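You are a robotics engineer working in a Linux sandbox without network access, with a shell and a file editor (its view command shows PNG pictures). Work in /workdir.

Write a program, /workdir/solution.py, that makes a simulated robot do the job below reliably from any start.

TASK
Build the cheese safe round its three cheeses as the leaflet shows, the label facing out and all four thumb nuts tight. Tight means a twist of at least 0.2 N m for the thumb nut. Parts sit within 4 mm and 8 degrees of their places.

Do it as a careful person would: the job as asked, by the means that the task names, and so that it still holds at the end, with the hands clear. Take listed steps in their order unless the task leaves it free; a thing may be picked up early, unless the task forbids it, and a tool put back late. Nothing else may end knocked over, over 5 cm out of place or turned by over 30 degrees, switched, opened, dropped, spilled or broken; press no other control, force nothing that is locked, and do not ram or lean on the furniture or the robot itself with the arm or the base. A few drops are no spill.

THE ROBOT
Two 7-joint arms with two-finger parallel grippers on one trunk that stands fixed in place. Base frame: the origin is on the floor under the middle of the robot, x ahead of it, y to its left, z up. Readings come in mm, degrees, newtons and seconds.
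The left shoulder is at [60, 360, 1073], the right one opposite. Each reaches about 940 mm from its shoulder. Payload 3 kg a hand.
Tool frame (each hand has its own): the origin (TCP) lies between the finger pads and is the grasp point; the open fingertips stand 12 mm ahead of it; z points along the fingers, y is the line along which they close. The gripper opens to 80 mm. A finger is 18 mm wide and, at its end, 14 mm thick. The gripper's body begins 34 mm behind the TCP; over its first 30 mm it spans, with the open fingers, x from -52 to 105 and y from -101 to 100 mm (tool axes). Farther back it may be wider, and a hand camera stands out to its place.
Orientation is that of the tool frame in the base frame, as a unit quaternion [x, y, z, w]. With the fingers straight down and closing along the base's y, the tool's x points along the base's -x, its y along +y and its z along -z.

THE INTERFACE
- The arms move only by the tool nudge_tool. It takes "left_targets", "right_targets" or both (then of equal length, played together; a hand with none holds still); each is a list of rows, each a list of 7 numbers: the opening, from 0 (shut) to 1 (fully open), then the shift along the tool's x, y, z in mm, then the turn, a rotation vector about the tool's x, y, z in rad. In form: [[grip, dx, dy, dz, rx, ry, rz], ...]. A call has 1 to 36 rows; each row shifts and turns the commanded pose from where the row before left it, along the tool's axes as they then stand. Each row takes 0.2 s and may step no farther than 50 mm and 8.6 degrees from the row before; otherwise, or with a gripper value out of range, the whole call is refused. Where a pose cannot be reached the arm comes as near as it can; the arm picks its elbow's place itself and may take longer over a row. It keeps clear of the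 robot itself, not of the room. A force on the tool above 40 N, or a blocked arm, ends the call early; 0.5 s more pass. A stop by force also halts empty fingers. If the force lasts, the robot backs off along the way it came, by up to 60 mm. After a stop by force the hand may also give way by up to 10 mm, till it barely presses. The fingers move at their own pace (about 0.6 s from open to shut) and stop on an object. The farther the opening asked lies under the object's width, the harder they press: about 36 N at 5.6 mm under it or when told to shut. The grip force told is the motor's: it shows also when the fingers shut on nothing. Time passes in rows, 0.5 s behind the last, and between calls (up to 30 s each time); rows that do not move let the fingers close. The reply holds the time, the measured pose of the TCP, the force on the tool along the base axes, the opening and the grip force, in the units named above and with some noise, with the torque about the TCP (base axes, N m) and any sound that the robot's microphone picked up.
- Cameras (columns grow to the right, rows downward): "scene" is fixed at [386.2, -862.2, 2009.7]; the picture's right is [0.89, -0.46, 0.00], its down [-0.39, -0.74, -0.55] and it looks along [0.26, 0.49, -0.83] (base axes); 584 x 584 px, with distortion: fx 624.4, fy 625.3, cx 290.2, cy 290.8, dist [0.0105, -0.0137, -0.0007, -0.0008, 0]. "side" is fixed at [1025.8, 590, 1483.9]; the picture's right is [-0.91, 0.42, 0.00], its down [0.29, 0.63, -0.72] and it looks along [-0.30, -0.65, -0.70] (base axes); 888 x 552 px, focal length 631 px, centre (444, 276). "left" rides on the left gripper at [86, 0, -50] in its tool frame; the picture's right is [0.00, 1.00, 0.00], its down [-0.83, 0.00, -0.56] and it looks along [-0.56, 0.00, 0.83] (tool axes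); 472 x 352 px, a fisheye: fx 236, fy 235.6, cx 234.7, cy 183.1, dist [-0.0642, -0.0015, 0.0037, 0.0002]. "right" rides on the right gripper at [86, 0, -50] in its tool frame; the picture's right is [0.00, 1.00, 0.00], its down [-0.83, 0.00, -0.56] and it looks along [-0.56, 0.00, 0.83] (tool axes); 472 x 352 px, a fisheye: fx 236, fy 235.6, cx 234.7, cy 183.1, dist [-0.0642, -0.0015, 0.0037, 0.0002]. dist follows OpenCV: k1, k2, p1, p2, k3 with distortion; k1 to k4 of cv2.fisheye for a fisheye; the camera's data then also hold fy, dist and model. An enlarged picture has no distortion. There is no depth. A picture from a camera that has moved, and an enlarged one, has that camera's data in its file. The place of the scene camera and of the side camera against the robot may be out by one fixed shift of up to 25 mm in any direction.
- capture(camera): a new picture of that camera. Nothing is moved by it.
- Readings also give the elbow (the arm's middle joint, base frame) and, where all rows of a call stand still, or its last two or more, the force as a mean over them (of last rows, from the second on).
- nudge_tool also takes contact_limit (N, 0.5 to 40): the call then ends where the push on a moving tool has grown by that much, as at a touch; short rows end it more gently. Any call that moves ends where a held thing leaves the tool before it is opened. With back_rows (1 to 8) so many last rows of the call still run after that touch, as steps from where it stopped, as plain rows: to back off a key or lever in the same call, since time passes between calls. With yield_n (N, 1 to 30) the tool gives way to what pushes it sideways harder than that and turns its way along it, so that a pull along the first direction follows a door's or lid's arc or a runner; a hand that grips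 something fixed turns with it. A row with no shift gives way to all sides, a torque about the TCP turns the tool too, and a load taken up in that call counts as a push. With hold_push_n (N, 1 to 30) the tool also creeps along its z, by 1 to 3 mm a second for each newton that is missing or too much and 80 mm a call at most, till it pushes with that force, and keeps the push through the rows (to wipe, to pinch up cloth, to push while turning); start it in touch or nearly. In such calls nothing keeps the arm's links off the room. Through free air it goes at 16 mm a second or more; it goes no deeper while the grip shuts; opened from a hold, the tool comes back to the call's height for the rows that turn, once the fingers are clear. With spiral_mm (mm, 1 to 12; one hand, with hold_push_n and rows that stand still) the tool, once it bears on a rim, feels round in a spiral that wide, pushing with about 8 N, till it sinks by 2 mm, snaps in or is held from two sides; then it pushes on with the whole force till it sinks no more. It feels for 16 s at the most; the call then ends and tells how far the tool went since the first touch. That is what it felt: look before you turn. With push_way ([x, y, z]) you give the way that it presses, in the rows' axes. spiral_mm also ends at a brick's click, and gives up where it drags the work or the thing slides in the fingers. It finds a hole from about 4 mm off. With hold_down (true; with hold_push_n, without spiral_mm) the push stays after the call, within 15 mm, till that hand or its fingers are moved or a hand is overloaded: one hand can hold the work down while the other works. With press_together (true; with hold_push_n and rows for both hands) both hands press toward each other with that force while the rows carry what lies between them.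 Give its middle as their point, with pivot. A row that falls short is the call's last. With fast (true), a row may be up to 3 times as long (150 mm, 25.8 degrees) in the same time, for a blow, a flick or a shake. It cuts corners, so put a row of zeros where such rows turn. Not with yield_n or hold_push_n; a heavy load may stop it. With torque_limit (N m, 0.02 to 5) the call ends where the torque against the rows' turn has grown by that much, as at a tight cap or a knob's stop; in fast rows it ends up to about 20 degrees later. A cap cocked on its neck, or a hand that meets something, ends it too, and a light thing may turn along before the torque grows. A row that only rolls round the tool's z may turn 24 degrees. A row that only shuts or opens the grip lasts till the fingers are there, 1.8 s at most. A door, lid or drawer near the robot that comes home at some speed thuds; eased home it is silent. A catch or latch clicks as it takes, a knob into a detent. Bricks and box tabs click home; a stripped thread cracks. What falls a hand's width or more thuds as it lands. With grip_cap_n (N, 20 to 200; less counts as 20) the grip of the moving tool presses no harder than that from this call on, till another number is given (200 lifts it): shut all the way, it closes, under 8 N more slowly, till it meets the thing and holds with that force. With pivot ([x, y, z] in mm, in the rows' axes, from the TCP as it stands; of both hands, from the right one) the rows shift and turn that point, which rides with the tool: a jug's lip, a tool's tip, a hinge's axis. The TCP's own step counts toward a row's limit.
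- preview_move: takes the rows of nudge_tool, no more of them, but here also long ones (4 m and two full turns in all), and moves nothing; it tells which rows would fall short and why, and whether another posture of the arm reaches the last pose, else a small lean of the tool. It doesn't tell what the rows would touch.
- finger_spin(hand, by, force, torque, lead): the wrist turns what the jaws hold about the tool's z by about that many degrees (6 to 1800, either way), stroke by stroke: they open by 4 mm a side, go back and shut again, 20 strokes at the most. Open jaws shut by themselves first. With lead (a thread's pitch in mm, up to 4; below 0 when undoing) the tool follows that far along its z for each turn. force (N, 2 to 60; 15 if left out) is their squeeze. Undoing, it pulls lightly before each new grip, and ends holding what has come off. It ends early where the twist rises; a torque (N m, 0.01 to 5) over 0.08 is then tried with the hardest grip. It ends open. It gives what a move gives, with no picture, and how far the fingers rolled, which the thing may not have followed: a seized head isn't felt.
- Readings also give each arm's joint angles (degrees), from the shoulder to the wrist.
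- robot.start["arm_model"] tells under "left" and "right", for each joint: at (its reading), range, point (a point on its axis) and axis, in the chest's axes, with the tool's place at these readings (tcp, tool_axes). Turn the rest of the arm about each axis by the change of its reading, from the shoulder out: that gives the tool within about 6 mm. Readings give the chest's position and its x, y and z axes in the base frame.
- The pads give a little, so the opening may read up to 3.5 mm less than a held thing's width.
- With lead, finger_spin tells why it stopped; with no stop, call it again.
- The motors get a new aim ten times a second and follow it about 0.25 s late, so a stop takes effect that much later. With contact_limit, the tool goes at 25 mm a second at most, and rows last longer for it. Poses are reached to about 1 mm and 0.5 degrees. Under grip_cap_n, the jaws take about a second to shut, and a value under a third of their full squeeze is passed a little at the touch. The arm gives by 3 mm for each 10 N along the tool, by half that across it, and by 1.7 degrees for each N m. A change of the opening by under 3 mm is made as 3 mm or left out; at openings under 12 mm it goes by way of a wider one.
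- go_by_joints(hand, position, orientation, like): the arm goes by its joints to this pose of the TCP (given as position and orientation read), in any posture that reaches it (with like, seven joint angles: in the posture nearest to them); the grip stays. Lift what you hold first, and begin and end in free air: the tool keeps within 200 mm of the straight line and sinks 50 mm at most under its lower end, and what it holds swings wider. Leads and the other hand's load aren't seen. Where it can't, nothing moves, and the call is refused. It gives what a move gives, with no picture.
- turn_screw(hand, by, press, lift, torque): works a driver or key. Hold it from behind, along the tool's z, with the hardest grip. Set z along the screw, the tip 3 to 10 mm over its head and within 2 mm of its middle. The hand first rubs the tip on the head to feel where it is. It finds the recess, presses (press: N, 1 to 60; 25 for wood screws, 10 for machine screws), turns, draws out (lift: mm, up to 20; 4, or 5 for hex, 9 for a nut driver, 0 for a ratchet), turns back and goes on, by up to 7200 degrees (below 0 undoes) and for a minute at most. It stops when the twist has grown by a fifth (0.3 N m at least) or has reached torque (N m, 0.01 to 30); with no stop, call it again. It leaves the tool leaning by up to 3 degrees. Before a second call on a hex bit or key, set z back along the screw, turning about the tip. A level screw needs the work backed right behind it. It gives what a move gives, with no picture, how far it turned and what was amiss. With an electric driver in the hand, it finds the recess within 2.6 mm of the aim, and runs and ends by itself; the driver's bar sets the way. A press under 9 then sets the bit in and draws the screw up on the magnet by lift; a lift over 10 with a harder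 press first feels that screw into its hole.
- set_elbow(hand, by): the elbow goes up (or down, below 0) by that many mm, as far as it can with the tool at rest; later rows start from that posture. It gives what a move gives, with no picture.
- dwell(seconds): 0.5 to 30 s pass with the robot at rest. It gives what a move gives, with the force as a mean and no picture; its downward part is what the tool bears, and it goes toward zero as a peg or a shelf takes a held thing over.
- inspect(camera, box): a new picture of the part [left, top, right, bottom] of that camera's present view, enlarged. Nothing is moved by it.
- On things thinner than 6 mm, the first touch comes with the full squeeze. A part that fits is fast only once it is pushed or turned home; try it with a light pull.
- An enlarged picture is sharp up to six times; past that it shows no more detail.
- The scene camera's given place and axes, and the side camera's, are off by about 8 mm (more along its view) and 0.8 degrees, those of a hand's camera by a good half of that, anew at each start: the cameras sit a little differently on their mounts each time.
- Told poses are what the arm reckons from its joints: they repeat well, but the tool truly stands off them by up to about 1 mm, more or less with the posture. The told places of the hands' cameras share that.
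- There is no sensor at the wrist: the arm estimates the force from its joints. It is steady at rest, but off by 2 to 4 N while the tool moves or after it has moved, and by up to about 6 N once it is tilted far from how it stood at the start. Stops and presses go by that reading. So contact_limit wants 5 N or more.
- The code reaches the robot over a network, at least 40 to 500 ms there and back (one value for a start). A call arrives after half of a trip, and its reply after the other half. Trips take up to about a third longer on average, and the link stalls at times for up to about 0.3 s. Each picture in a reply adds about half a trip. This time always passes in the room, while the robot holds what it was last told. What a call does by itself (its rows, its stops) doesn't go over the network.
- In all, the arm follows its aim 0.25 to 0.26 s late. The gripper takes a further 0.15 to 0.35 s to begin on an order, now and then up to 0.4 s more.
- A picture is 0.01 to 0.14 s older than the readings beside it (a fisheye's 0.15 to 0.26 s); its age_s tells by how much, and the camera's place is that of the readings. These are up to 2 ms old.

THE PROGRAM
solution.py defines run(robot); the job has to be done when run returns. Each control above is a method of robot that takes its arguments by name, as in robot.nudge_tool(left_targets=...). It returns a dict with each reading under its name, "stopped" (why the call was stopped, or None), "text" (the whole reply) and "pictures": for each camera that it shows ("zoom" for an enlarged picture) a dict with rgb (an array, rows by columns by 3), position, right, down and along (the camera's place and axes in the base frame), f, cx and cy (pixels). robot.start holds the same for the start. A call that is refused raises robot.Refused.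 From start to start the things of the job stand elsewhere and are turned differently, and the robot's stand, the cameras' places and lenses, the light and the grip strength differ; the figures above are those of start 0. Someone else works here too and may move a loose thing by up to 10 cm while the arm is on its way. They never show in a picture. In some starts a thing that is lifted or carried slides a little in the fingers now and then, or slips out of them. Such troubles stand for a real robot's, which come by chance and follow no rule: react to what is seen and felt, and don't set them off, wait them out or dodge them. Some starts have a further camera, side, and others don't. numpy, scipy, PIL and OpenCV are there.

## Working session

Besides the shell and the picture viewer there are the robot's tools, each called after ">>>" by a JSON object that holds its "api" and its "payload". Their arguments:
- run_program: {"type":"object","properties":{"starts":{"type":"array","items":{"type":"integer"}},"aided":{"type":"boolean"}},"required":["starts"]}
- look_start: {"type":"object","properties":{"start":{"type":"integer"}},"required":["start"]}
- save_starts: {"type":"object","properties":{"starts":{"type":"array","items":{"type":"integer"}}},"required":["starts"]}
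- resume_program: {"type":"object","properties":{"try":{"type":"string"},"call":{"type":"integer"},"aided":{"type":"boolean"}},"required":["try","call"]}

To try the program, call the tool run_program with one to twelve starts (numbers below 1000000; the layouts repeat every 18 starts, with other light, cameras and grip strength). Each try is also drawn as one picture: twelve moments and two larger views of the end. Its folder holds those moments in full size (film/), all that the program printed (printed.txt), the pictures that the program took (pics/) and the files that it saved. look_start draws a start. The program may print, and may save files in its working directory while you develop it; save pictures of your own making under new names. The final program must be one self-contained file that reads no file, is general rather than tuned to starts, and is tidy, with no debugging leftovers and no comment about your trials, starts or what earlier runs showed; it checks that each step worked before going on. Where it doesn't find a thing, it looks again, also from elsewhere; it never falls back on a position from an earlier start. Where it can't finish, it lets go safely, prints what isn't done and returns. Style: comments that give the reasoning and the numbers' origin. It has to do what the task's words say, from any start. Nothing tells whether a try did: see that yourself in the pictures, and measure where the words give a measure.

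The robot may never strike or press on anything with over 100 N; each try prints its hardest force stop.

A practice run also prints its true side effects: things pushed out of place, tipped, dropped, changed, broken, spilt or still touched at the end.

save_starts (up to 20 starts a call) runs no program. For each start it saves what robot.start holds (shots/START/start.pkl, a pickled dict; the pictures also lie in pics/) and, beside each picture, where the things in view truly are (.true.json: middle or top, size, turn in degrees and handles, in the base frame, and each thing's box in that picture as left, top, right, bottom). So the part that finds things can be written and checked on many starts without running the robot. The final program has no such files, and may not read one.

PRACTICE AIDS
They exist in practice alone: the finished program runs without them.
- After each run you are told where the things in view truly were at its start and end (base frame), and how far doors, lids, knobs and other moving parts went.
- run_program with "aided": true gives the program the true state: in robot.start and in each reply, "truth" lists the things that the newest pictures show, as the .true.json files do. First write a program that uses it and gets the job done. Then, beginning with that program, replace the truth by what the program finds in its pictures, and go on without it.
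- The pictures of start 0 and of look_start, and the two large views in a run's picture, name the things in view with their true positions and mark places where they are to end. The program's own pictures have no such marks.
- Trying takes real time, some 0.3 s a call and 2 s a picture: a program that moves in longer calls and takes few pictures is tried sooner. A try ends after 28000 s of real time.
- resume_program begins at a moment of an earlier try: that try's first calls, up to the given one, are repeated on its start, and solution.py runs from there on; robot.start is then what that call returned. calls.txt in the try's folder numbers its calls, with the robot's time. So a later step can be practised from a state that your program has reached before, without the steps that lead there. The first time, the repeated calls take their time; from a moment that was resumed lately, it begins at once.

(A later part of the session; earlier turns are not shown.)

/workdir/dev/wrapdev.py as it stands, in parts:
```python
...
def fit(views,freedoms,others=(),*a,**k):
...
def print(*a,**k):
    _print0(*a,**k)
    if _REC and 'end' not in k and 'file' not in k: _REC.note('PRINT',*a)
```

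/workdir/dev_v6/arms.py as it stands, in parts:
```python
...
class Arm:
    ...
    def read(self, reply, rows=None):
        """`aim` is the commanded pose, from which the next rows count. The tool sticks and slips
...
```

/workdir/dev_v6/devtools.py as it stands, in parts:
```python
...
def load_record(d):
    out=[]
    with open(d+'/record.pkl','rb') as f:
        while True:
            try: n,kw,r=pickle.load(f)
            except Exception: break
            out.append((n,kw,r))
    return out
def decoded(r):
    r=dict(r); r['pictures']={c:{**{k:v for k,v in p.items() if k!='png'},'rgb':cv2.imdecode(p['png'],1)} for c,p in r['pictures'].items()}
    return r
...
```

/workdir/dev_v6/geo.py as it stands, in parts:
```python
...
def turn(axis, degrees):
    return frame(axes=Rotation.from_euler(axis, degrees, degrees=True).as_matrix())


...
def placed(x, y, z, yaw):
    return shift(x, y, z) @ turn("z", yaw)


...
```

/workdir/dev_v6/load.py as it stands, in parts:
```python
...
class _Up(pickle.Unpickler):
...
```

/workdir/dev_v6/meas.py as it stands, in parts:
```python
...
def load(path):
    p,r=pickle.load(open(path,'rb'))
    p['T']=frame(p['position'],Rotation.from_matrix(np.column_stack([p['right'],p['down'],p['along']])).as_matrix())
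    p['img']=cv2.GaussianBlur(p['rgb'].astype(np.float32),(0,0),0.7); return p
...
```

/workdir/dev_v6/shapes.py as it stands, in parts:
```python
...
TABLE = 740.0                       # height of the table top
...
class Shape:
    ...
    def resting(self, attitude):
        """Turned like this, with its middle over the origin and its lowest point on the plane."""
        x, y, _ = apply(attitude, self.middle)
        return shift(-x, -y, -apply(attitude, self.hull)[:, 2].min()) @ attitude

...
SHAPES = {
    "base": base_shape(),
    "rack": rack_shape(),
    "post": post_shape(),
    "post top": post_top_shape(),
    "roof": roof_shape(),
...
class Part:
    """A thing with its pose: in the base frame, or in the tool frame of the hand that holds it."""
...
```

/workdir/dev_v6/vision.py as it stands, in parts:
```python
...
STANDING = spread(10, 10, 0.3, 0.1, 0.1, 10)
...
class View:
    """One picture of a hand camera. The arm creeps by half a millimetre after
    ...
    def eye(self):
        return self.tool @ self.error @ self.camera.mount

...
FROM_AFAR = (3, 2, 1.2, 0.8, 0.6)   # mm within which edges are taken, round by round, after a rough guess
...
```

```bash
cd /workdir/runs; for r in 016_* 017_start{26..31} 018_start{48,49} 019_start{49,29,30} 020_start{30,31,49} 021_start{53..58}; do echo "$r: $(grep -E "=====|PRINT Starting|make_out close" $r/log.txt 2>/dev/null | awk '/=====/{st=$0; sub(/.*===== /,"",st)} /PRINT Starting/{m=$0; sub(/.*again: /,"",m); printf "\n    [%s] %s ->",st,substr(m,1,45)} /make_out close/{m=$0; sub(/.*make_out close /,"",m); sub(/ up .*/,"",m); gsub(/\.[0-9][0-9]? /," ",m); printf " {%s}",m}' | cut -c1-200)"; done
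```

```text
016_start18: 
    [5 goat cheese] stopped in row 11 (right hand): the held thin -> {goat cheese sup 1 middle [ 701  -275  755.28] yaw 5 tilt 0}
    [5 goat cheese] stopped in row 4 (right hand): the held thing -> {goat cheese sup 0 middle [ 699 -263  755.32] yaw 2 tilt 0}
    [7 washed cheese] stopped in row 14 (right hand): the held thin -> {washed cheese sup 1 middle [ 702 -246  757.93] yaw 1 tilt 180} {washed cheese sup 0 middle [ 761  -233  761.49] yaw 29 tilt 83} 
    [7 washed cheese] the ashed cheese doesn't sit right. ->
    [8 post 1] stopped in row 15 (right hand): the held thin -> {post sup 0 middle [741 -67 804.92] yaw 78 tilt 0}
    [9 post 2] stopped in row 2 (right hand): the held thing -> {post sup 0 middle [660  99 804.94] yaw 30 tilt 0}
    [10 post 3] stopped in row 29 (right hand): the held thin -> {post sup 0 middle [ 739 -192  805.03] yaw 42 tilt 0}
    [10 post 3] the post doesn't go into its socket. -> {post sup 0 middle [651  118 804.82] yaw -151 tilt 0}
    [13 short panel] stopped in row 11 (left hand): the held thing -> {short panel sup 0 middle [702 148  743.63] yaw 1 tilt 90}
    [13 short panel] stopped in row 13 (left hand): the force on t -> {short panel sup 0 middle [702 148.   743.66] yaw 1 tilt 90} {short panel sup 0 middle [623 135 743.57] yaw 169 tilt 90} {short pa
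    [14 short panel] stopped in row 15 (right hand): the held thin -> {short panel sup 0 middle [ 744 -427  821.87] yaw 90 tilt 0}
    [14 short panel] the short panel doesn't find its grooves. ->
    [14 short panel] the short panel doesn't find its grooves. ->
    [14 short panel] the short panel doesn't find its grooves. ->
    [14 short panel] the short panel doesn't find its grooves. ->
    [14 short panel] the short panel doesn't find its grooves. ->
    [14 short panel] the short panel doesn't find its grooves. ->
    [14 short panel] the short panel doesn't find its grooves. ->
    [14 short panel] the short panel doesn't find its grooves. ->
    [14 short panel] the short panel doesn't find its grooves. ->
016_start20: 
    [3 rack] the rack isn't where it was. -> {rack sup 0 middle [ 598  -449   754.13] yaw 99 tilt 0}
    [3 rack] stopped in row 8 (right hand): the held thing -> {rack sup 0 middle [ 679 -391   754.26] yaw 88 tilt 0}
    [11 post 4] stopped in row 24 (right hand): the held thin -> {post sup 0 middle [ 800 -232  804.91] yaw -96 tilt 0}
    [18 nut 2] stopped in row 6 (right hand): the held thing -> {nut sup 0 middle [644  -4 749.36] yaw -14 tilt 0}
016_start24: 
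    [12 long panel] stopped in row 36 (left hand): the arm was bl ->
    [12 long panel] left hand out of reach, approached as far as  ->
    [12 long panel] left hand out of reach, approached as far as  ->
    [12 long panel] left hand out of reach, approached as far as  ->
    [12 long panel] left hand out of reach, approached as far as  ->
    [12 long panel] left hand out of reach, approached as far as  ->
    [12 long panel] left hand out of reach, approached as far as  ->
    [12 long panel] left hand out of reach, approached as far as  ->
    [12 long panel] left hand out of reach, approached as far as  ->
    [12 long panel] left hand out of reach, approached as far as  ->
016_start25: 
    [5 goat cheese] stopped in row 7 (right hand): the held thing -> {goat cheese sup 0 middle [ 711 -197  755.41] yaw -2 tilt 0}
017_start26: 
    [14 short panel] the short panel doesn't reach the base. ->
017_start27: 
017_start28: 
    [1 clear the roof out of the way] the roof isn't where it was. -> {roof sup 1 middle [ 880 -508  756.84] yaw 82 tilt 0}
017_start29: 
    [11 post 4] stopped in row 6 (left hand): the held thing  -> {post sup 0 middle [610 263 752.48] yaw 137 tilt 90}
    [11 post 4] right hand out of reach, approached as far as -> {post sup 0 middle [610 263 752.57] yaw 137 tilt 90}
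    [11 post 4] right hand out of reach, approached as far as -> {post sup 0 middle [610 264 752.39] yaw 137 tilt 90}
    [11 post 4] right hand out of reach, approached as far as -> {post sup 0 middle [610 263 752.47] yaw 137 tilt 90}
    [11 post 4] right hand out of reach, approached as far as -> {post sup 0 middle [610 263 752.49] yaw 137 tilt 90}
    [11 post 4] right hand out of reach, approached as far as -> {post sup 0 middle [610 263  752.49] yaw 137 tilt 90}
    [11 post 4] right hand out of reach, approached as far as -> {post sup 0 middle [610 263 752.53] yaw 137 tilt 90}
    [11 post 4] right hand out of reach, approached as far as -> {post sup 0 middle [610 263 752 ] yaw 137 tilt 90}
    [11 post 4] right hand out of reach, approached as far as -> {post sup 0 middle [610 263 752.43] yaw 137 tilt 90}
    [11 post 4] right hand out of reach, approached as far as ->
017_start30: 
    [7 washed cheese] stopped in row 15 (right hand): the held thin -> {washed cheese sup 1 middle [ 701 -257  758.02] yaw 18 tilt 180} {washed cheese sup 1 middle [ 739 -240  757.92] yaw 1 tilt 180}
    [7 washed cheese] the washed cheese isn't where it was. -> {washed cheese sup 1 middle [ 693 -281  757.96] yaw -3 tilt 180} {washed cheese sup 1 middle [ 740 -240  757.99] yaw 19 tilt 180} {washed
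    [7 washed cheese] right hand out of reach, approached as far as -> {washed cheese sup 1 middle [ 740 -241  757.93] yaw 19 tilt 180} {washed cheese sup 1 middle [ 739 -240  757.99] yaw -17 tilt 180
    [7 washed cheese] no washed cheese came to hand. ->
    [7 washed cheese] stopped in row 2 (right hand): the held thing -> {washed cheese sup 1 middle [ 740 -240  757.84] yaw 19 tilt 180} {washed cheese sup 1 middle [ 739  -240  758.01] yaw 2 tilt 180}
    [7 washed cheese] no washed cheese came to hand. -> {washed cheese sup 1 middle [ 740 -241  757.96] yaw 0 tilt 180} {washed cheese sup 1 middle [ 740 -240  758.03] yaw -17 tilt 180} {washed cheese
    [7 washed cheese] no washed cheese came to hand. -> {washed cheese sup 1 middle [ 740 -240  757.92] yaw 19 tilt 180} {washed cheese sup 1 middle [ 739 -241  757.96] yaw 18 tilt 180} {washed cheese
    [7 washed cheese] right hand out of reach, approached as far as -> {washed cheese sup 1 middle [ 740 -241  757.92] yaw -16 tilt 180} {washed cheese sup 1 middle [ 740 -240  758.01] yaw 19 tilt 180
    [7 washed cheese] right hand out of reach, approached as far as -> {washed cheese sup 1 middle [ 740 -242  757.94] yaw 19 tilt 180} {washed cheese sup 1 middle [ 740 -240  757.93] yaw 19 tilt 180}
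    [12 long panel] stopped in row 9 (right hand): the held thing -> {long panel sup 0 middle [ 802 -148  743.43] yaw 90 tilt 90} {long panel sup 0 middle [ 746  -100  742.93] yaw 114 tilt 90} {long p
017_start31: 
    [11 post 4] stopped in row 21 (left hand): the held thing -> {post sup 0 middle [736    1  804.56] yaw 127 tilt 0}
    [12 long panel] stopped in row 21 (right hand): the held thin -> {long panel sup 0 middle [ 790 -481  801.79] yaw 90 tilt 0}
018_start48: 
    [14 short panel] stopped in row 18 (right hand): the held thin -> {short panel sup 0 middle [ 714 -305  808.31] yaw -1 tilt 5} {short panel sup 0 middle [ 713 -303  801 ] yaw 177 tilt 0} {short pa
018_start49: 
    [1 clear the roof out of the way] the fingers stopped at 18 mm, not on the roof ->
    [1 clear the roof out of the way] the fingers stopped at 18 mm, not on the roof ->
    [1 clear the roof out of the way] the fingers stopped at 18 mm, not on the roof ->
    [1 clear the roof out of the way] the fingers stopped at 18 mm, not on the roof ->
    [1 clear the roof out of the way] the fingers stopped at 19 mm, not on the roof ->
    [1 clear the roof out of the way] the fingers stopped at 18 mm, not on the roof ->
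    [1 clear the roof out of the way] the fingers stopped at 18 mm, not on the roof ->
    [1 clear the roof out of the way] the fingers stopped at 18 mm, not on the roof ->
019_start49: 
    [2 bring the base within reach] stopped in row 2 (right hand): the force on t ->
    [10 post 3] stopped in row 10 (left hand): the held thing -> {post sup 0 middle [738 118 756.08] yaw 96 tilt 90} {post sup 0 middle [739 109 752.54] yaw 97 tilt 90} {post sup 0 middle [759  -9 804
    [18 nut 2] stopped in row 14 (right hand): the held thin -> {nut sup 0 middle [ 698 -182  748.84] yaw -4 tilt 0}
    [20 nut 4] the nut isn't where it was. -> {nut sup 0 middle [748  -70 748.94] yaw 1 tilt 0}
019_start29: 
    [9 post 2] stopped in row 2 (right hand): the held thing -> {post sup 0 middle [615 184 804.63] yaw 120 tilt 0}
    [10 post 3] stopped in row 2 (left hand): the held thing  -> {post sup 0 middle [668  232 804 ] yaw 31 tilt 0}
    [10 post 3] stopped in row 10 (left hand): the held thing -> {post sup 0 middle [645 154 752 ] yaw 162 tilt 90} {post sup 0 middle [639  149 804.37] yaw 149 tilt 0}
    [10 post 3] stopped in row 29 (right hand): the held thin -> {post sup 0 middle [ 729 -243  804.56] yaw 40 tilt 0} {base sup 0 middle [ 678 -441  823.56] yaw 85 tilt 0}
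    [13 short panel] stopped in row 8 (left hand): the held thing  -> {short panel sup 0 middle [508 115 801.55] yaw 73 tilt 0} {short panel sup 0 middle [520 112 798.58] yaw 90 tilt 31} {short panel 
019_start30: 
    [2 bring the base within reach] stopped in row 4 (right hand): the force on t ->
    [13 short panel] stopped in row 6 (right hand): the held thing -> {short panel sup 0 middle [ 677 -191  750.24] yaw 82 tilt 96} {short panel sup 0 middle [ 737  -160  743.66] yaw 82 tilt 90}
    [13 short panel] left hand out of reach, approached as far as  ->
    [13 short panel] stopped in row 2 (left hand): the force on th -> {short panel sup 0 middle [601 161 743 ] yaw 141 tilt 90} {base sup 0 middle [ 672 -447  822.91] yaw -90 tilt 0}
    [19 nut 3] the nut isn't where it was. -> {nut sup 0 middle [755  47 761.48] yaw 1 tilt 102}
    [19 nut 3] the right arm finds no way. ->
020_start30: 
    [8 post 1] stopped in row 2 (right hand): the held thing -> {post sup 0 middle [724 -59 804.77] yaw -1 tilt 0}
    [9 post 2] stopped in row 4 (right hand): the held thing -> {post sup 0 middle [ 835 -136  752.54] yaw 132 tilt 90} {post sup 0 middle [ 720 -210  804.67] yaw 120 tilt 0}
    [10 post 3] stopped in row 6 (left hand): the held thing  -> {post sup 0 middle [632 218 804.93] yaw -24 tilt 0}
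    [10 post 3] stopped in row 14 (right hand): the held thin -> {post sup 0 middle [ 746  -214  804.78] yaw 6 tilt 0}
    [15 labelled panel] stopped in row 5 (right hand): the held thing -> {labelled panel sup 0 middle [ 696 -182  751.77] yaw -96 tilt 85} {labelled panel sup 0 middle [ 744 -170  749.74] yaw -96 tilt
    [15 labelled panel] a nut lies in the way. -> {labelled panel sup 0 middle [613  28 749.78] yaw -37 tilt 93}
020_start31: 
    [11 post 4] stopped in row 14 (left hand): the held thing -> {post sup 0 middle [663 125 804 ] yaw 172 tilt 0}
    [14 short panel] stopped in row 14 (right hand): the held thin -> {short panel sup 0 middle [ 752 -279  754.27] yaw 7 tilt 81} {short panel sup 0 middle [ 748 -273  743.87] yaw -178 tilt 90} {shor
020_start49: 
    [3 rack] stopped in row 5 (right hand): the held thing -> {rack sup 0 middle [ 674 -439  753.99] yaw 83 tilt 0}
021_start53: 
    [10 post 3] stopped in row 20 (right hand): the held thin -> {post sup 0 middle [ 598 -550  819.  ] yaw -2 tilt 0}
    [15 labelled panel] the labelled panel hangs askew in the fingers ->
    [19 nut 3] stopped in row 7 (right hand): the held thing -> {nut sup 0 middle [670  30 749.19] yaw 3 tilt 0}
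021_start54: 
    [1 clear the roof out of the way] the roof isn't where it was. -> {roof sup 1 middle [ 800 -520  756.92] yaw 79 tilt 0}
    [8 post 1] the post doesn't go into its socket. -> {base sup 0 middle [ 690 -452  823.14] yaw -90 tilt 0}
    [14 short panel] the short panel doesn't sit in the fingers as ->
    [14 short panel] the short panel doesn't stand as it should. -> {short panel sup 0 middle [ 782 -204  801.66] yaw 66 tilt 0}
021_start55: 
    [1 clear the roof out of the way] the fingers stopped at 0 mm, not on the roof. ->
    [1 clear the roof out of the way] the roof isn't where it was. -> {roof sup 0 middle [ 868 -431  757.17] yaw 103 tilt 0}
    [5 goat cheese] stopped in row 7 (right hand): the held thing -> {goat cheese sup 0 middle [ 696 -180  755.48] yaw -4 tilt 0}
    [5 goat cheese] the goat cheese has left the fingers. ->
    [11 post 4] stopped in row 2 (left hand): the held thing  -> {post sup 0 middle [695 357 804.51] yaw 168 tilt 0}
    [14 short panel] stopped in row 20 (left hand): the held thing -> {short panel sup 0 middle [660 167 801.42] yaw 90 tilt 0}
    [17 nut 1] the nut doesn't sit right. ->
021_start56: 
    [3 rack] stopped in row 10 (right hand): the held thin -> {rack sup 0 middle [ 750 -322  753.84] yaw 91 tilt 0}
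    [10 post 3] stopped in row 26 (right hand): the held thin -> {post sup 0 middle [ 826 -139   752.42] yaw 121 tilt 90} {post sup 0 middle [ 769 -169  752 ] yaw 30 tilt 90} {post sup 0 middle [ 745 
021_start57: 
021_start58: 
    [11 post 4] stopped in row 33 (right hand): the held thin -> {post sup 0 middle [ 925 -256  752.69] yaw 56 tilt 90} {post sup 0 middle [ 800 -239  804.78] yaw 30 tilt 0}
    [13 short panel] stopped in row 11 (right hand): the held thin -> {short panel sup 0 middle [ 686  -207  751 ] yaw -107 tilt 90} {short panel sup 0 middle [ 765 -129  743 ] yaw 80 tilt 90}
    [13 short panel] stopped in row 20 (right hand): the held thin -> {nut sup 0 middle [ 780 -261  749.39] yaw -1 tilt 0} {short panel sup 0 middle [602  51 744.32] yaw -36 tilt 90}
```

```bash
cd /workdir/runs; grep -l "make_out close .*cheese" */log.txt; for f in $(grep -l "make_out close .*cheese" */log.txt); do echo $f; grep -E "make_out close .*cheese" $f | cut -c1-140 | head -8; done; ls 017_start30/ov | grep found_wash | head; cat ../dev/load.py; cat ../dev/rec.py
```

```text
016_start18/log.txt
016_start25/log.txt
017_start30/log.txt
017_start32/log.txt
018_start40/log.txt
018_start44/log.txt
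018_start45/log.txt
020_start35/log.txt
021_start55/log.txt
016_start18/log.txt
[83 124]   make_out close goat cheese sup 1.00 middle [ 701.1  -275.85  755.28] yaw 5 tilt 0 up [0. 0. 1.]
[105 162]   make_out close goat cheese sup 0.99 middle [ 699.43 -263.84  755.32] yaw 2 tilt 0 up [-0.  0.  1.]
[160 244]   make_out close washed cheese sup 1.00 middle [ 702.24 -246.44  757.93] yaw 1 tilt 180 up [ 0. -0. -1.]
[184 287]   make_out close washed cheese sup 0.86 middle [ 761.8  -233.39  761.49] yaw 29 tilt 83 up [0.03 0.99 0.12]
[208 332]   make_out close washed cheese sup 1.00 middle [ 767.33 -220.28  758.  ] yaw -14 tilt 0 up [-0. -0.  1.]
016_start25/log.txt
[82 121]   make_out close goat cheese sup 0.96 middle [ 711.14 -197.29  755.41] yaw -2 tilt 0 up [0. 0. 1.]
017_start30/log.txt
[120 245]   make_out close washed cheese sup 1.00 middle [ 701.59 -257.73  758.02] yaw 18 tilt 180 up [ 0. -0. -1.]
[148 300]   make_out close washed cheese sup 1.00 middle [ 739.69 -240.45  757.92] yaw 1 tilt 180 up [ 0. -0. -1.]
[165 338]   make_out close washed cheese sup 1.00 middle [ 693.55 -281.65  757.96] yaw -3 tilt 180 up [ 0. -0. -1.]
[193 391]   make_out close washed cheese sup 1.00 middle [ 740.26 -240.33  757.99] yaw 19 tilt 180 up [ 0. -0. -1.]
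[221 443]   make_out close washed cheese sup 1.00 middle [ 740.74 -240.89  757.95] yaw -17 tilt 180 up [-0.  0. -1.]
[249 493]   make_out close washed cheese sup 0.99 middle [ 740.49 -240.95  758.  ] yaw 19 tilt 180 up [ 0.  0. -1.]
[279 554]   make_out close washed cheese sup 1.00 middle [ 740.18 -240.33  757.85] yaw 19 tilt 180 up [ 0.  0. -1.]
[307 606]   make_out close washed cheese sup 1.00 middle [ 739.99 -240.69  758.01] yaw 18 tilt 180 up [ 0. -0. -1.]
017_start32/log.txt
[138 210]   make_out close washed cheese sup 0.99 middle [ 725.94 -144.91  758.35] yaw -1 tilt 180 up [ 0. -0. -1.]
[182 274]   make_out close washed cheese sup 0.89 middle [ 771.06 -150.23  757.99] yaw 27 tilt 180 up [ 0.  0. -1.]
[210 317]   make_out close washed cheese sup 0.92 middle [ 771.14 -149.35  758.13] yaw 27 tilt 0 up [0. 0. 1.]
018_start40/log.txt
[104 170]   make_out close ashed cheese sup 0.72 middle [ 653.82 -253.36  771.68] yaw 0 tilt 0 up [ 0. -0.  1.]
018_start44/log.txt
[95 177]   make_out close goat cheese sup 0.99 middle [ 696.15 -212.83  755.47] yaw 1 tilt 0 up [0. 0. 1.]
[110 211]   make_out close goat cheese sup 1.00 middle [ 771.83 -193.5   755.53] yaw 5 tilt 0 up [-0.  0.  1.]
018_start45/log.txt
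[113 177]   make_out close goat cheese sup 1.00 middle [ 707.22 -221.64  756.45] yaw -7 tilt 0 up [-0.  0.  1.]
[160 263]   make_out close ashed cheese sup 0.76 middle [ 665.87 -258.26  766.68] yaw 1 tilt 101 up [-0.02  0.98 -0.19]
[187 319]   make_out close ashed cheese sup 0.77 middle [ 757.52 -219.13  764.11] yaw -79 tilt 0 up [ 0. -0.  1.]
[270 461]   make_out close washed cheese sup 1.00 middle [ 699.42 -239.03  758.36] yaw 2 tilt 0 up [-0.  0.  1.]
020_start35/log.txt
[119 213]   make_out close goat cheese sup 1.00 middle [ 711.79 -262.43  755.21] yaw 3 tilt 0 up [-0.  0.  1.]
021_start55/log.txt
[107 203]   make_out close goat cheese sup 0.99 middle [ 696.72 -180.74  755.48] yaw -4 tilt 0 up [ 0. -0.  1.]
0120_found_washed.jpg
0148_found_washed.jpg
0165_found_washed.jpg
0193_found_washed.jpg
0221_found_washed.jpg
0249_found_washed.jpg
0279_found_washed.jpg
0307_found_washed.jpg
0335_found_washed.jpg
0363_found_washed.jpg
# offline loader: exec all sources + devtools, and load checkpoints
import sys,pickle,io
D='/workdir/dev/'
for f in 'geo shapes vision finder arms routes bench builder devtools'.split(): exec(compile(open(D+f+'.py').read(),D+f+'.py','exec'))
class _Up(pickle.Unpickler):
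    def persistent_load(s,i):
        return None if i=='robot' else TOPPLED[i[6:]] if i[:6]=='topld:' else SHAPES.get(i[6:],SHAPES['nut']) if i[:6]=='shape:' else globals()[i[6:]]
def ck(run,i): return _Up(open(f'/workdir/runs/{run}/ck{i:02d}.pkl','rb')).load()
def P_(P): return np.r_[P[:3,3],yaw_of(P),tilt_of(P)]


# ---------------------------------------------------------------- dev wrapper
import pickle as _pickle, time as _time, traceback as _traceback
class Recorder:
    def __init__(s, robot):
        s._r=robot; s.start=robot.start; s.Refused=robot.Refused; s.n=0; s.clock=robot.start.get('clock',0)
        s.f=open('record.pkl','wb'); s.log=open('log.txt','w'); s._dump('start',{},robot.start)
    def _dump(s,name,kw,r):
        if isinstance(r,dict):
            r=dict(r); r['pictures']={c:{**{k:v for k,v in p.items() if k!='rgb'},'png':cv2.imencode('.png',p['rgb'])[1]} for c,p in r.get('pictures',{}).items()}
        _pickle.dump((name,kw,r),s.f); s.f.flush()
    def note(s,*a):
        print(f'[{s.n} {s.clock:.0f}]',*a,file=s.log); s.log.flush()
    def __getattr__(s,name):
        def call(**kw):
            try: r=getattr(s._r,name)(**kw)
            except s.Refused as e:
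                s.n+=1; s._dump(name,kw,str(e)); s.note('REFUSED',name,e); raise
            s.n+=1; s.clock=r.get('clock',s.clock); s._dump(name,kw,r); s.last=r
            if r.get('stopped'): s.note('stopped',name,r['stopped'][:110])
            return r
        return call
```

```bash
cd /workdir; grep -n "washed cheese\": turned" dev_v*/shapes.py | cut -c1-170; cat dev/devtools.py | head -60; python3 - <<'E'
import cv2,numpy as np,glob
fs=['runs/016_start18/ov/0160_found_washed.jpg','runs/017_start30/ov/0120_found_washed.jpg','runs/017_start32/ov/0138_found_washed.jpg','runs/018_start45/ov/0270_found_washed.jpg']
ims=[cv2.resize(cv2.imread(f),(1100,366)) for f in fs]
cv2.imwrite('/tmp/w.png',np.vstack(ims))
E
```

```text
dev_v1/shapes.py:193:    "washed cheese": turned_shape([(19, 0), (21.3, 3), (22, 10), (22, 24), (21, 33), (18, 36)], 22.0, "orange"),
dev_v2/shapes.py:227:    "washed cheese": turned_shape([(19, 0), (21.3, 3), (22, 10), (22, 24), (21, 33), (18, 36)], 22.0, "orange"),
dev_v3/shapes.py:224:    "washed cheese": turned_shape([(19, 0), (21.3, 3), (22, 10), (22, 24), (21, 33), (18, 36)], 22.0, "orange"),
dev_v4/shapes.py:224:    "washed cheese": turned_shape([(19, 0), (21.3, 3), (22, 10), (22, 24), (21, 33), (18, 36)], 22.0, "orange"),
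dev_v5/shapes.py:224:    "washed cheese": turned_shape([(19, 0), (21.3, 3), (22, 10), (22, 24), (21, 33), (18, 36)], 22.0, "orange"),
dev_v6/shapes.py:224:    "washed cheese": turned_shape([(19, 0), (21.3, 3), (22, 10), (22, 24), (21, 33), (18, 36)], 22.0, "orange"),
import pickle, json, glob, time
np.set_printoptions(suppress=True,precision=2,linewidth=160)
def load_view(path,cams):
    p,r=pickle.load(open(path,'rb'))
    h='left' if np.linalg.norm(p['position']-r['left_position'])<110 else 'right'
    return View(p,cams[h],frame(r[h+'_position'],Rotation.from_quat(r[h+'_orientation']).as_matrix()),r[h+'_gripper_width'])
KIND={'cheese safe base':'base','grooved post':'post','slatted rack':'rack','long gauze panel':'long panel','short gauze panel':'short panel','labelled gauze panel':'labelled panel','cheese safe roof':'roof','thumb nut':'nut'}
def truth_parts(s):
    T={}
    for f in glob.glob(f'/workdir/shots/{s}/pics/*.true.json'):
        for t in json.load(open(f))['things']: T[(t['name'],tuple(t['centre']))]=t
    out=[]
    for t in T.values():
        k=KIND.get(t['name'],t['name']); P=placed(*t['centre'][:2],t['foot_top_z'][0],t['yaw'])
        if k=='labelled panel': P=P@shift(y=5.5)
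        out.append(Part(k,P))
    return out
def overlay(view,parts,others=(),scale=1):
    im=cv2.resize(view.rgb.clip(0,255).astype('u1'),None,fx=scale,fy=scale,interpolation=cv2.INTER_CUBIC)
    for t in traces_of([view],parts,list(parts)+list(others),0.6):
        good=t.weight*(np.abs(t.linearise()[0])<np.maximum(.5*t.scale,.7))>.3
        for q,g in zip((t.pixels+.5)*scale-.5,good): cv2.circle(im,(int(q[0]*16),int(q[1]*16)),11,(0,255,255) if g else (255,0,255),-1,cv2.LINE_AA,4)
    return im
def sheet(ims,out,cols=4):
    h=max(i.shape[0] for i in ims);w=max(i.shape[1] for i in ims);cols=min(cols,len(ims))
    W=np.zeros((h*((len(ims)+cols-1)//cols),w*cols,3),'u1')
    for k,i in enumerate(ims): W[k//cols*h:k//cols*h+i.shape[0],k%cols*w:k%cols*w+i.shape[1]]=i
    cv2.imwrite(out,W[...,::-1])
def load_record(d):
    out=[]
    with open(d+'/record.pkl','rb') as f:
        while True:
            try: n,kw,r=pickle.load(f)
            except Exception: break
            out.append((n,kw,r))
    return out
def decoded(r):
    r=dict(r); r['pictures']={c:{**{k:v for k,v in p.items() if k!='png'},'rgb':cv2.imdecode(p['png'],1)} for c,p in r['pictures'].items()}
    return r
def views_of(d,cams,only=None,off=0):
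    V={}; last=None
    for i,(n,kw,r) in enumerate(load_record(d)):
        if isinstance(r,str): continue
        if 'left_position' in r: last=r
        if n in('capture','inspect') and (only is None or i+off in only):
            h=kw['camera']
            if h not in cams: continue
            p=list(decoded(r)['pictures'].values())[0]
            V[i+off]=View(p,cams[h],last[h+'_gripper_width'])
    return V
def errs(a,b): return to_step(inverse(a)@b)*[1,1,1,57.3,57.3,57.3]
```

View /tmp/w.png

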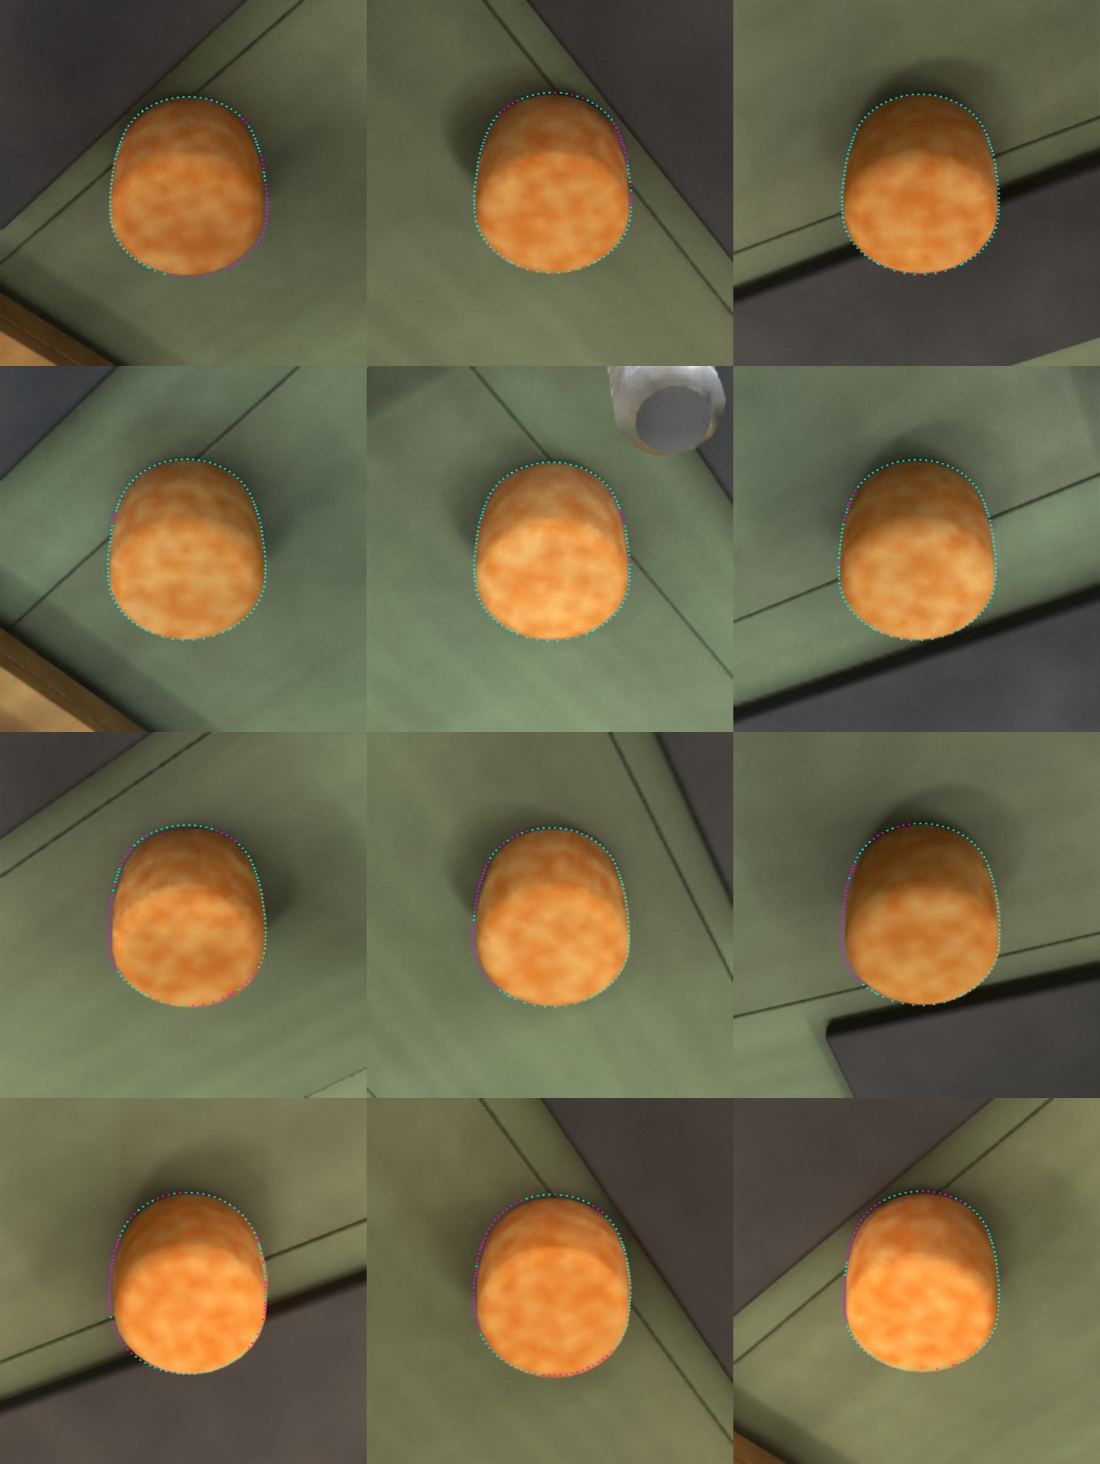

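```bash
cd /workdir; grep -n -i "upside\|180)" dev_v3/finder.py dev/finder.py | cut -c1-190; cat > /tmp/fl.py <<'E'
exec(open('/workdir/dev/load.py').read())
import re,glob,os
class _Up2(_Up):
    def persistent_load(s,i):
        try: return _Up.persistent_load(s,i)
        except KeyError: return Part
for f in sorted(glob.glob('/workdir/runs/0[12]*/log.txt')):
    d=os.path.dirname(f)
    hits=[m for m in re.finditer(r'\[(\d+) \d+\]   make_out close (\w+ cheese|nut) sup (\S+) middle \[(.*?)\] yaw (\S+) tilt (\S+)',open(f).read())]
    if not hits: continue
    cks=sorted(glob.glob(d+'/ck*.pkl'))
    try: b=_Up2(open(cks[-1],'rb')).load()
    except Exception as e: print(d,e); continue
    cams={a.name:a.camera for a in b.arms}
    rec=load_record(d)
    for m in hits[:4]:
        n=int(m[1]); kind=m[2]; mid=np.array(m[4].split(),float)
        idx=[i for i in range(n+1) if rec[i][0]=='inspect'][-3:]
        V=[]
        for i in idx:
            last=next(rec[j][2] for j in range(i,-1,-1) if isinstance(rec[j][2],dict) and 'left_position' in rec[j][2])
            h=rec[i][1]['camera']; V.append(View(list(decoded(rec[i][2])['pictures'].values())[0],cams[h],last[h+'_gripper_width']))
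        out=[]
        for att in (np.eye(4),turn('x',180)):
            best=0
            for z in (TABLE,TABLE+8):
                p=Part(kind,placed(*mid[:2],z,0)@SHAPES[kind].resting(att))
                best=max(best,fit(V,{p:STANDING},[],8,FROM_AFAR)[p])
            out.append(best)
        print(os.path.basename(d),n,kind,'then',m[3],'tilt',m[6],'up %.3f flipped %.3f'%tuple(out))
E
python3 /tmp/fl.py
```

```text
dev_v3/finder.py:141:            seen = Part(part.kind, nearest_turn(pose, yaw_of(part.pose), 180))
dev_v3/finder.py:204:        level = [np.eye(4), turn("x", 180)]
dev_v3/finder.py:265:        ends = pose, pose @ shift(z=PANEL_HEIGHT) @ turn("y", 180)
dev/finder.py:199:            seen = Part(part.kind, nearest_turn(pose, yaw_of(part.pose), 180))
dev/finder.py:271:        level = [np.eye(4), turn("x", 180)]
dev/finder.py:343:    ends = found.pose, found.pose @ shift(z=found.shape.high[2]) @ turn("y", 180)
016_start18 83 goat cheese then 1.00 tilt 0 up 0.994 flipped 0.839
016_start18 105 goat cheese then 0.99 tilt 0 up 0.986 flipped 0.853
016_start18 160 washed cheese then 1.00 tilt 180 up 0.958 flipped 1.000
016_start18 184 washed cheese then 0.86 tilt 83 up 0.332 flipped 0.331
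016_start20 522 nut then 0.94 tilt 0 up 0.920 flipped 0.869
016_start25 82 goat cheese then 0.96 tilt 0 up 0.962 flipped 0.833
017_start30 120 washed cheese then 1.00 tilt 180 up 0.977 flipped 1.000
017_start30 148 washed cheese then 1.00 tilt 180 up 0.985 flipped 0.997
017_start30 165 washed cheese then 1.00 tilt 180 up 0.982 flipped 0.997
017_start30 193 washed cheese then 1.00 tilt 180 up 0.976 flipped 1.000
017_start32 138 washed cheese then 0.99 tilt 180 up 0.936 flipped 0.985
017_start32 182 washed cheese then 0.89 tilt 180 up 0.910 flipped 0.883
017_start32 210 washed cheese then 0.92 tilt 0 up 0.915 flipped 0.846
017_start37 274 nut then 0.96 tilt 0 up 0.958 flipped 0.504
017_start37 316 nut then 0.86 tilt 93 up 0.413 flipped 0.467
017_start37 343 nut then 0.83 tilt 93 up 0.451 flipped 0.573
017_start37 368 nut then 0.89 tilt 89 up 0.467 flipped 0.598
018_start40 104 ashed cheese then 0.72 tilt 0 up 0.716 flipped 0.324
018_start41 635 nut then 0.28 tilt 0 up 0.000 flipped 0.000
018_start41 641 nut then 0.32 tilt 180 up 0.969 flipped 0.894
018_start41 659 nut then 0.47 tilt 0 up 0.000 flipped 0.000
018_start41 665 nut then 0.31 tilt 0 up 0.000 flipped 0.000
018_start42 435 nut then 0.98 tilt 0 up 0.968 flipped 0.614
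018_start44 95 goat cheese then 0.99 tilt 0 up 0.989 flipped 0.876
018_start44 110 goat cheese then 1.00 tilt 0 up 1.000 flipped 0.858
018_start45 113 goat cheese then 1.00 tilt 0 up 0.997 flipped 1.000
018_start45 160 ashed cheese then 0.76 tilt 101 up 0.323 flipped 0.290
018_start45 187 ashed cheese then 0.77 tilt 0 up 0.761 flipped 0.244
018_start45 270 washed cheese then 1.00 tilt 0 up 0.991 flipped 0.931
018_start46 271 nut then 0.95 tilt 0 up 0.963 flipped 0.828
018_start46 296 nut then 0.95 tilt 180 up 0.893 flipped 0.944
018_start46 324 nut then 0.86 tilt 90 up 0.483 flipped 0.525
018_start46 351 nut then 0.91 tilt 0 up 0.944 flipped 0.577
019_start30 639 nut then 0.75 tilt 102 up 0.328 flipped 0.320
019_start43 335 nut then 0.98 tilt 0 up 0.984 flipped 0.829
019_start49 514 nut then 0.91 tilt 0 up 0.940 flipped 0.586
019_start49 570 nut then 0.91 tilt 0 up 0.971 flipped 0.567
020_start33 312 nut then 0.83 tilt 3 up 0.920 flipped 0.523
020_start35 119 goat cheese then 1.00 tilt 0 up 1.000 flipped 0.831
020_start35 455 nut then 0.96 tilt 0 up 0.963 flipped 0.768
020_start35 507 nut then 0.98 tilt 0 up 0.961 flipped 0.592
020_start38 471 nut then 0.97 tilt 0 up 0.960 flipped 0.511
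020_start40 477 nut then 1.00 tilt 0 up 0.982 flipped 0.573
021_start35 470 nut then 0.98 tilt 0 up 0.986 flipped 0.784
021_start53 601 nut then 0.95 tilt 0 up 0.946 flipped 0.605
021_start55 107 goat cheese then 0.99 tilt 0 up 0.997 flipped 0.855
021_start58 392 nut then 0.96 tilt 0 up 0.971 flipped 0.906
```

```bash
cd /workdir; grep -E "goat" runs/018_start45/log.txt | cut -c1-170 | head -20; python3 - <<'E'
import cv2,numpy as np,glob
fs=['runs/018_start45/ov/0113_found_goat.jpg','runs/021_start55/ov/0107_found_goat.jpg','runs/018_start46/ov/0296_found_nut.jpg','runs/021_start58/ov/0392_found_nut.jpg']
ims=[cv2.resize(cv2.imread(f),(1100,366)) for f in fs]
cv2.imwrite('/tmp/w.png',np.vstack(ims))
E
```

```text
[18 16]   fit goat cheese  sup 0.98 d [ 0.78 -1.68  0.25 -0.    0.02  0.  ] at [ 638.78 -211.68  748.25    0.      0.02]
[88 133] ===== 5 goat cheese
[90 137]   fit goat cheese  sup 1.00 d [ 0.08  0.55  0.07 -0.    0.   -0.  ] at [ 639.32 -211.77  748.32  -90.99    0.  ]
[94 143] INJECT goat cheese right 8 22
[107 166]   make_out wide goat cheese sup 0.97 middle [ 707.01 -221.4   755.84] yaw -4 tilt 0 up [-0.  0.  1.]
[113 177]   make_out close goat cheese sup 1.00 middle [ 707.22 -221.64  756.45] yaw -7 tilt 0 up [-0.  0.  1.]
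[115 184]   fit goat cheese  sup 0.95 d [-0.02  1.4   0.17  0.    0.    0.  ] at [ 708.62 -221.67  741.37  -92.08    0.  ]
[121 195]   hold goat cheese sup 0.83 d(tool) [-0.26  0.46  0.37  0.02 -7.73 -0.  ] at [ -5.34   0.46  15.14   6.18  -6.14 -89.85]
[124 197]   hold goat cheese sup 0.84 d(tool) [ 0.13 -0.04 -0.16 -0.02 -1.42 -0.  ] at [ -5.59   0.42  14.85   7.28  -7.28 -89.79]
[130 203]   fit goat cheese  sup 0.81 d [ 0.12 -0.17  0.39 -0.    0.    0.  ] at [ 673.09 -407.25  765.22 -179.93    0.  ]
[132 210]   fit goat cheese  sup 0.93 d [ 1.68 -4.1   0.37  0.    0.   -0.  ] at [ 671.52 -403.32  765.21 -179.93    0.  ]
[135 212]   fit goat cheese  sup 0.96 d [-0.4  -3.39 -0.   -0.01  0.   -0.  ] at [ 672.51 -403.77  764.91  180.      0.01]
[206 344]   fit goat cheese  sup 0.89 d [ 0.53 -4.25  0.22  0.    0.    0.  ] at [ 671.82 -402.78  765.26 -179.9     0.  ]
[209 347]   fit goat cheese  sup 0.96 d [-0.54 -3.48  0.01 -0.01  0.   -0.  ] at [ 672.72 -403.62  764.87 -179.98    0.01]
[210 347] PRINT Starting the step again: the goat cheese doesn't sit right.
[213 356]   fit goat cheese  sup 0.66 d [ 1.75 -1.53  0.02 -0.    0.    0.  ] at [ 670.97 -402.09  764.88 -179.98    0.  ]
[221 371]   hold goat cheese sup 0.80 d(tool) [ 1.48  0.81 -0.61 -0.1   1.04 -0.  ] at [ 3.07  0.84 17.04  4.98  5.18 89.32]
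[226 376]   fit goat cheese  sup 0.80 d [-0.57  0.22  0.21 -0.01 -0.    0.  ] at [ 770.39 -250.48  740.21  150.      0.01]
[228 381]   fit goat cheese  sup 0.70 d [ 1.3   1.88  0.22 -0.   -0.   -0.  ] at [ 768.32 -251.46  740.43  150.      0.  ]
[235 396]   hold goat cheese sup 0.75 d(tool) [ 0.73  0.14 -0.46 -0.21  0.41 -0.  ] at [  4.15   0.2   14.86   0.97   0.44 165.01]
```

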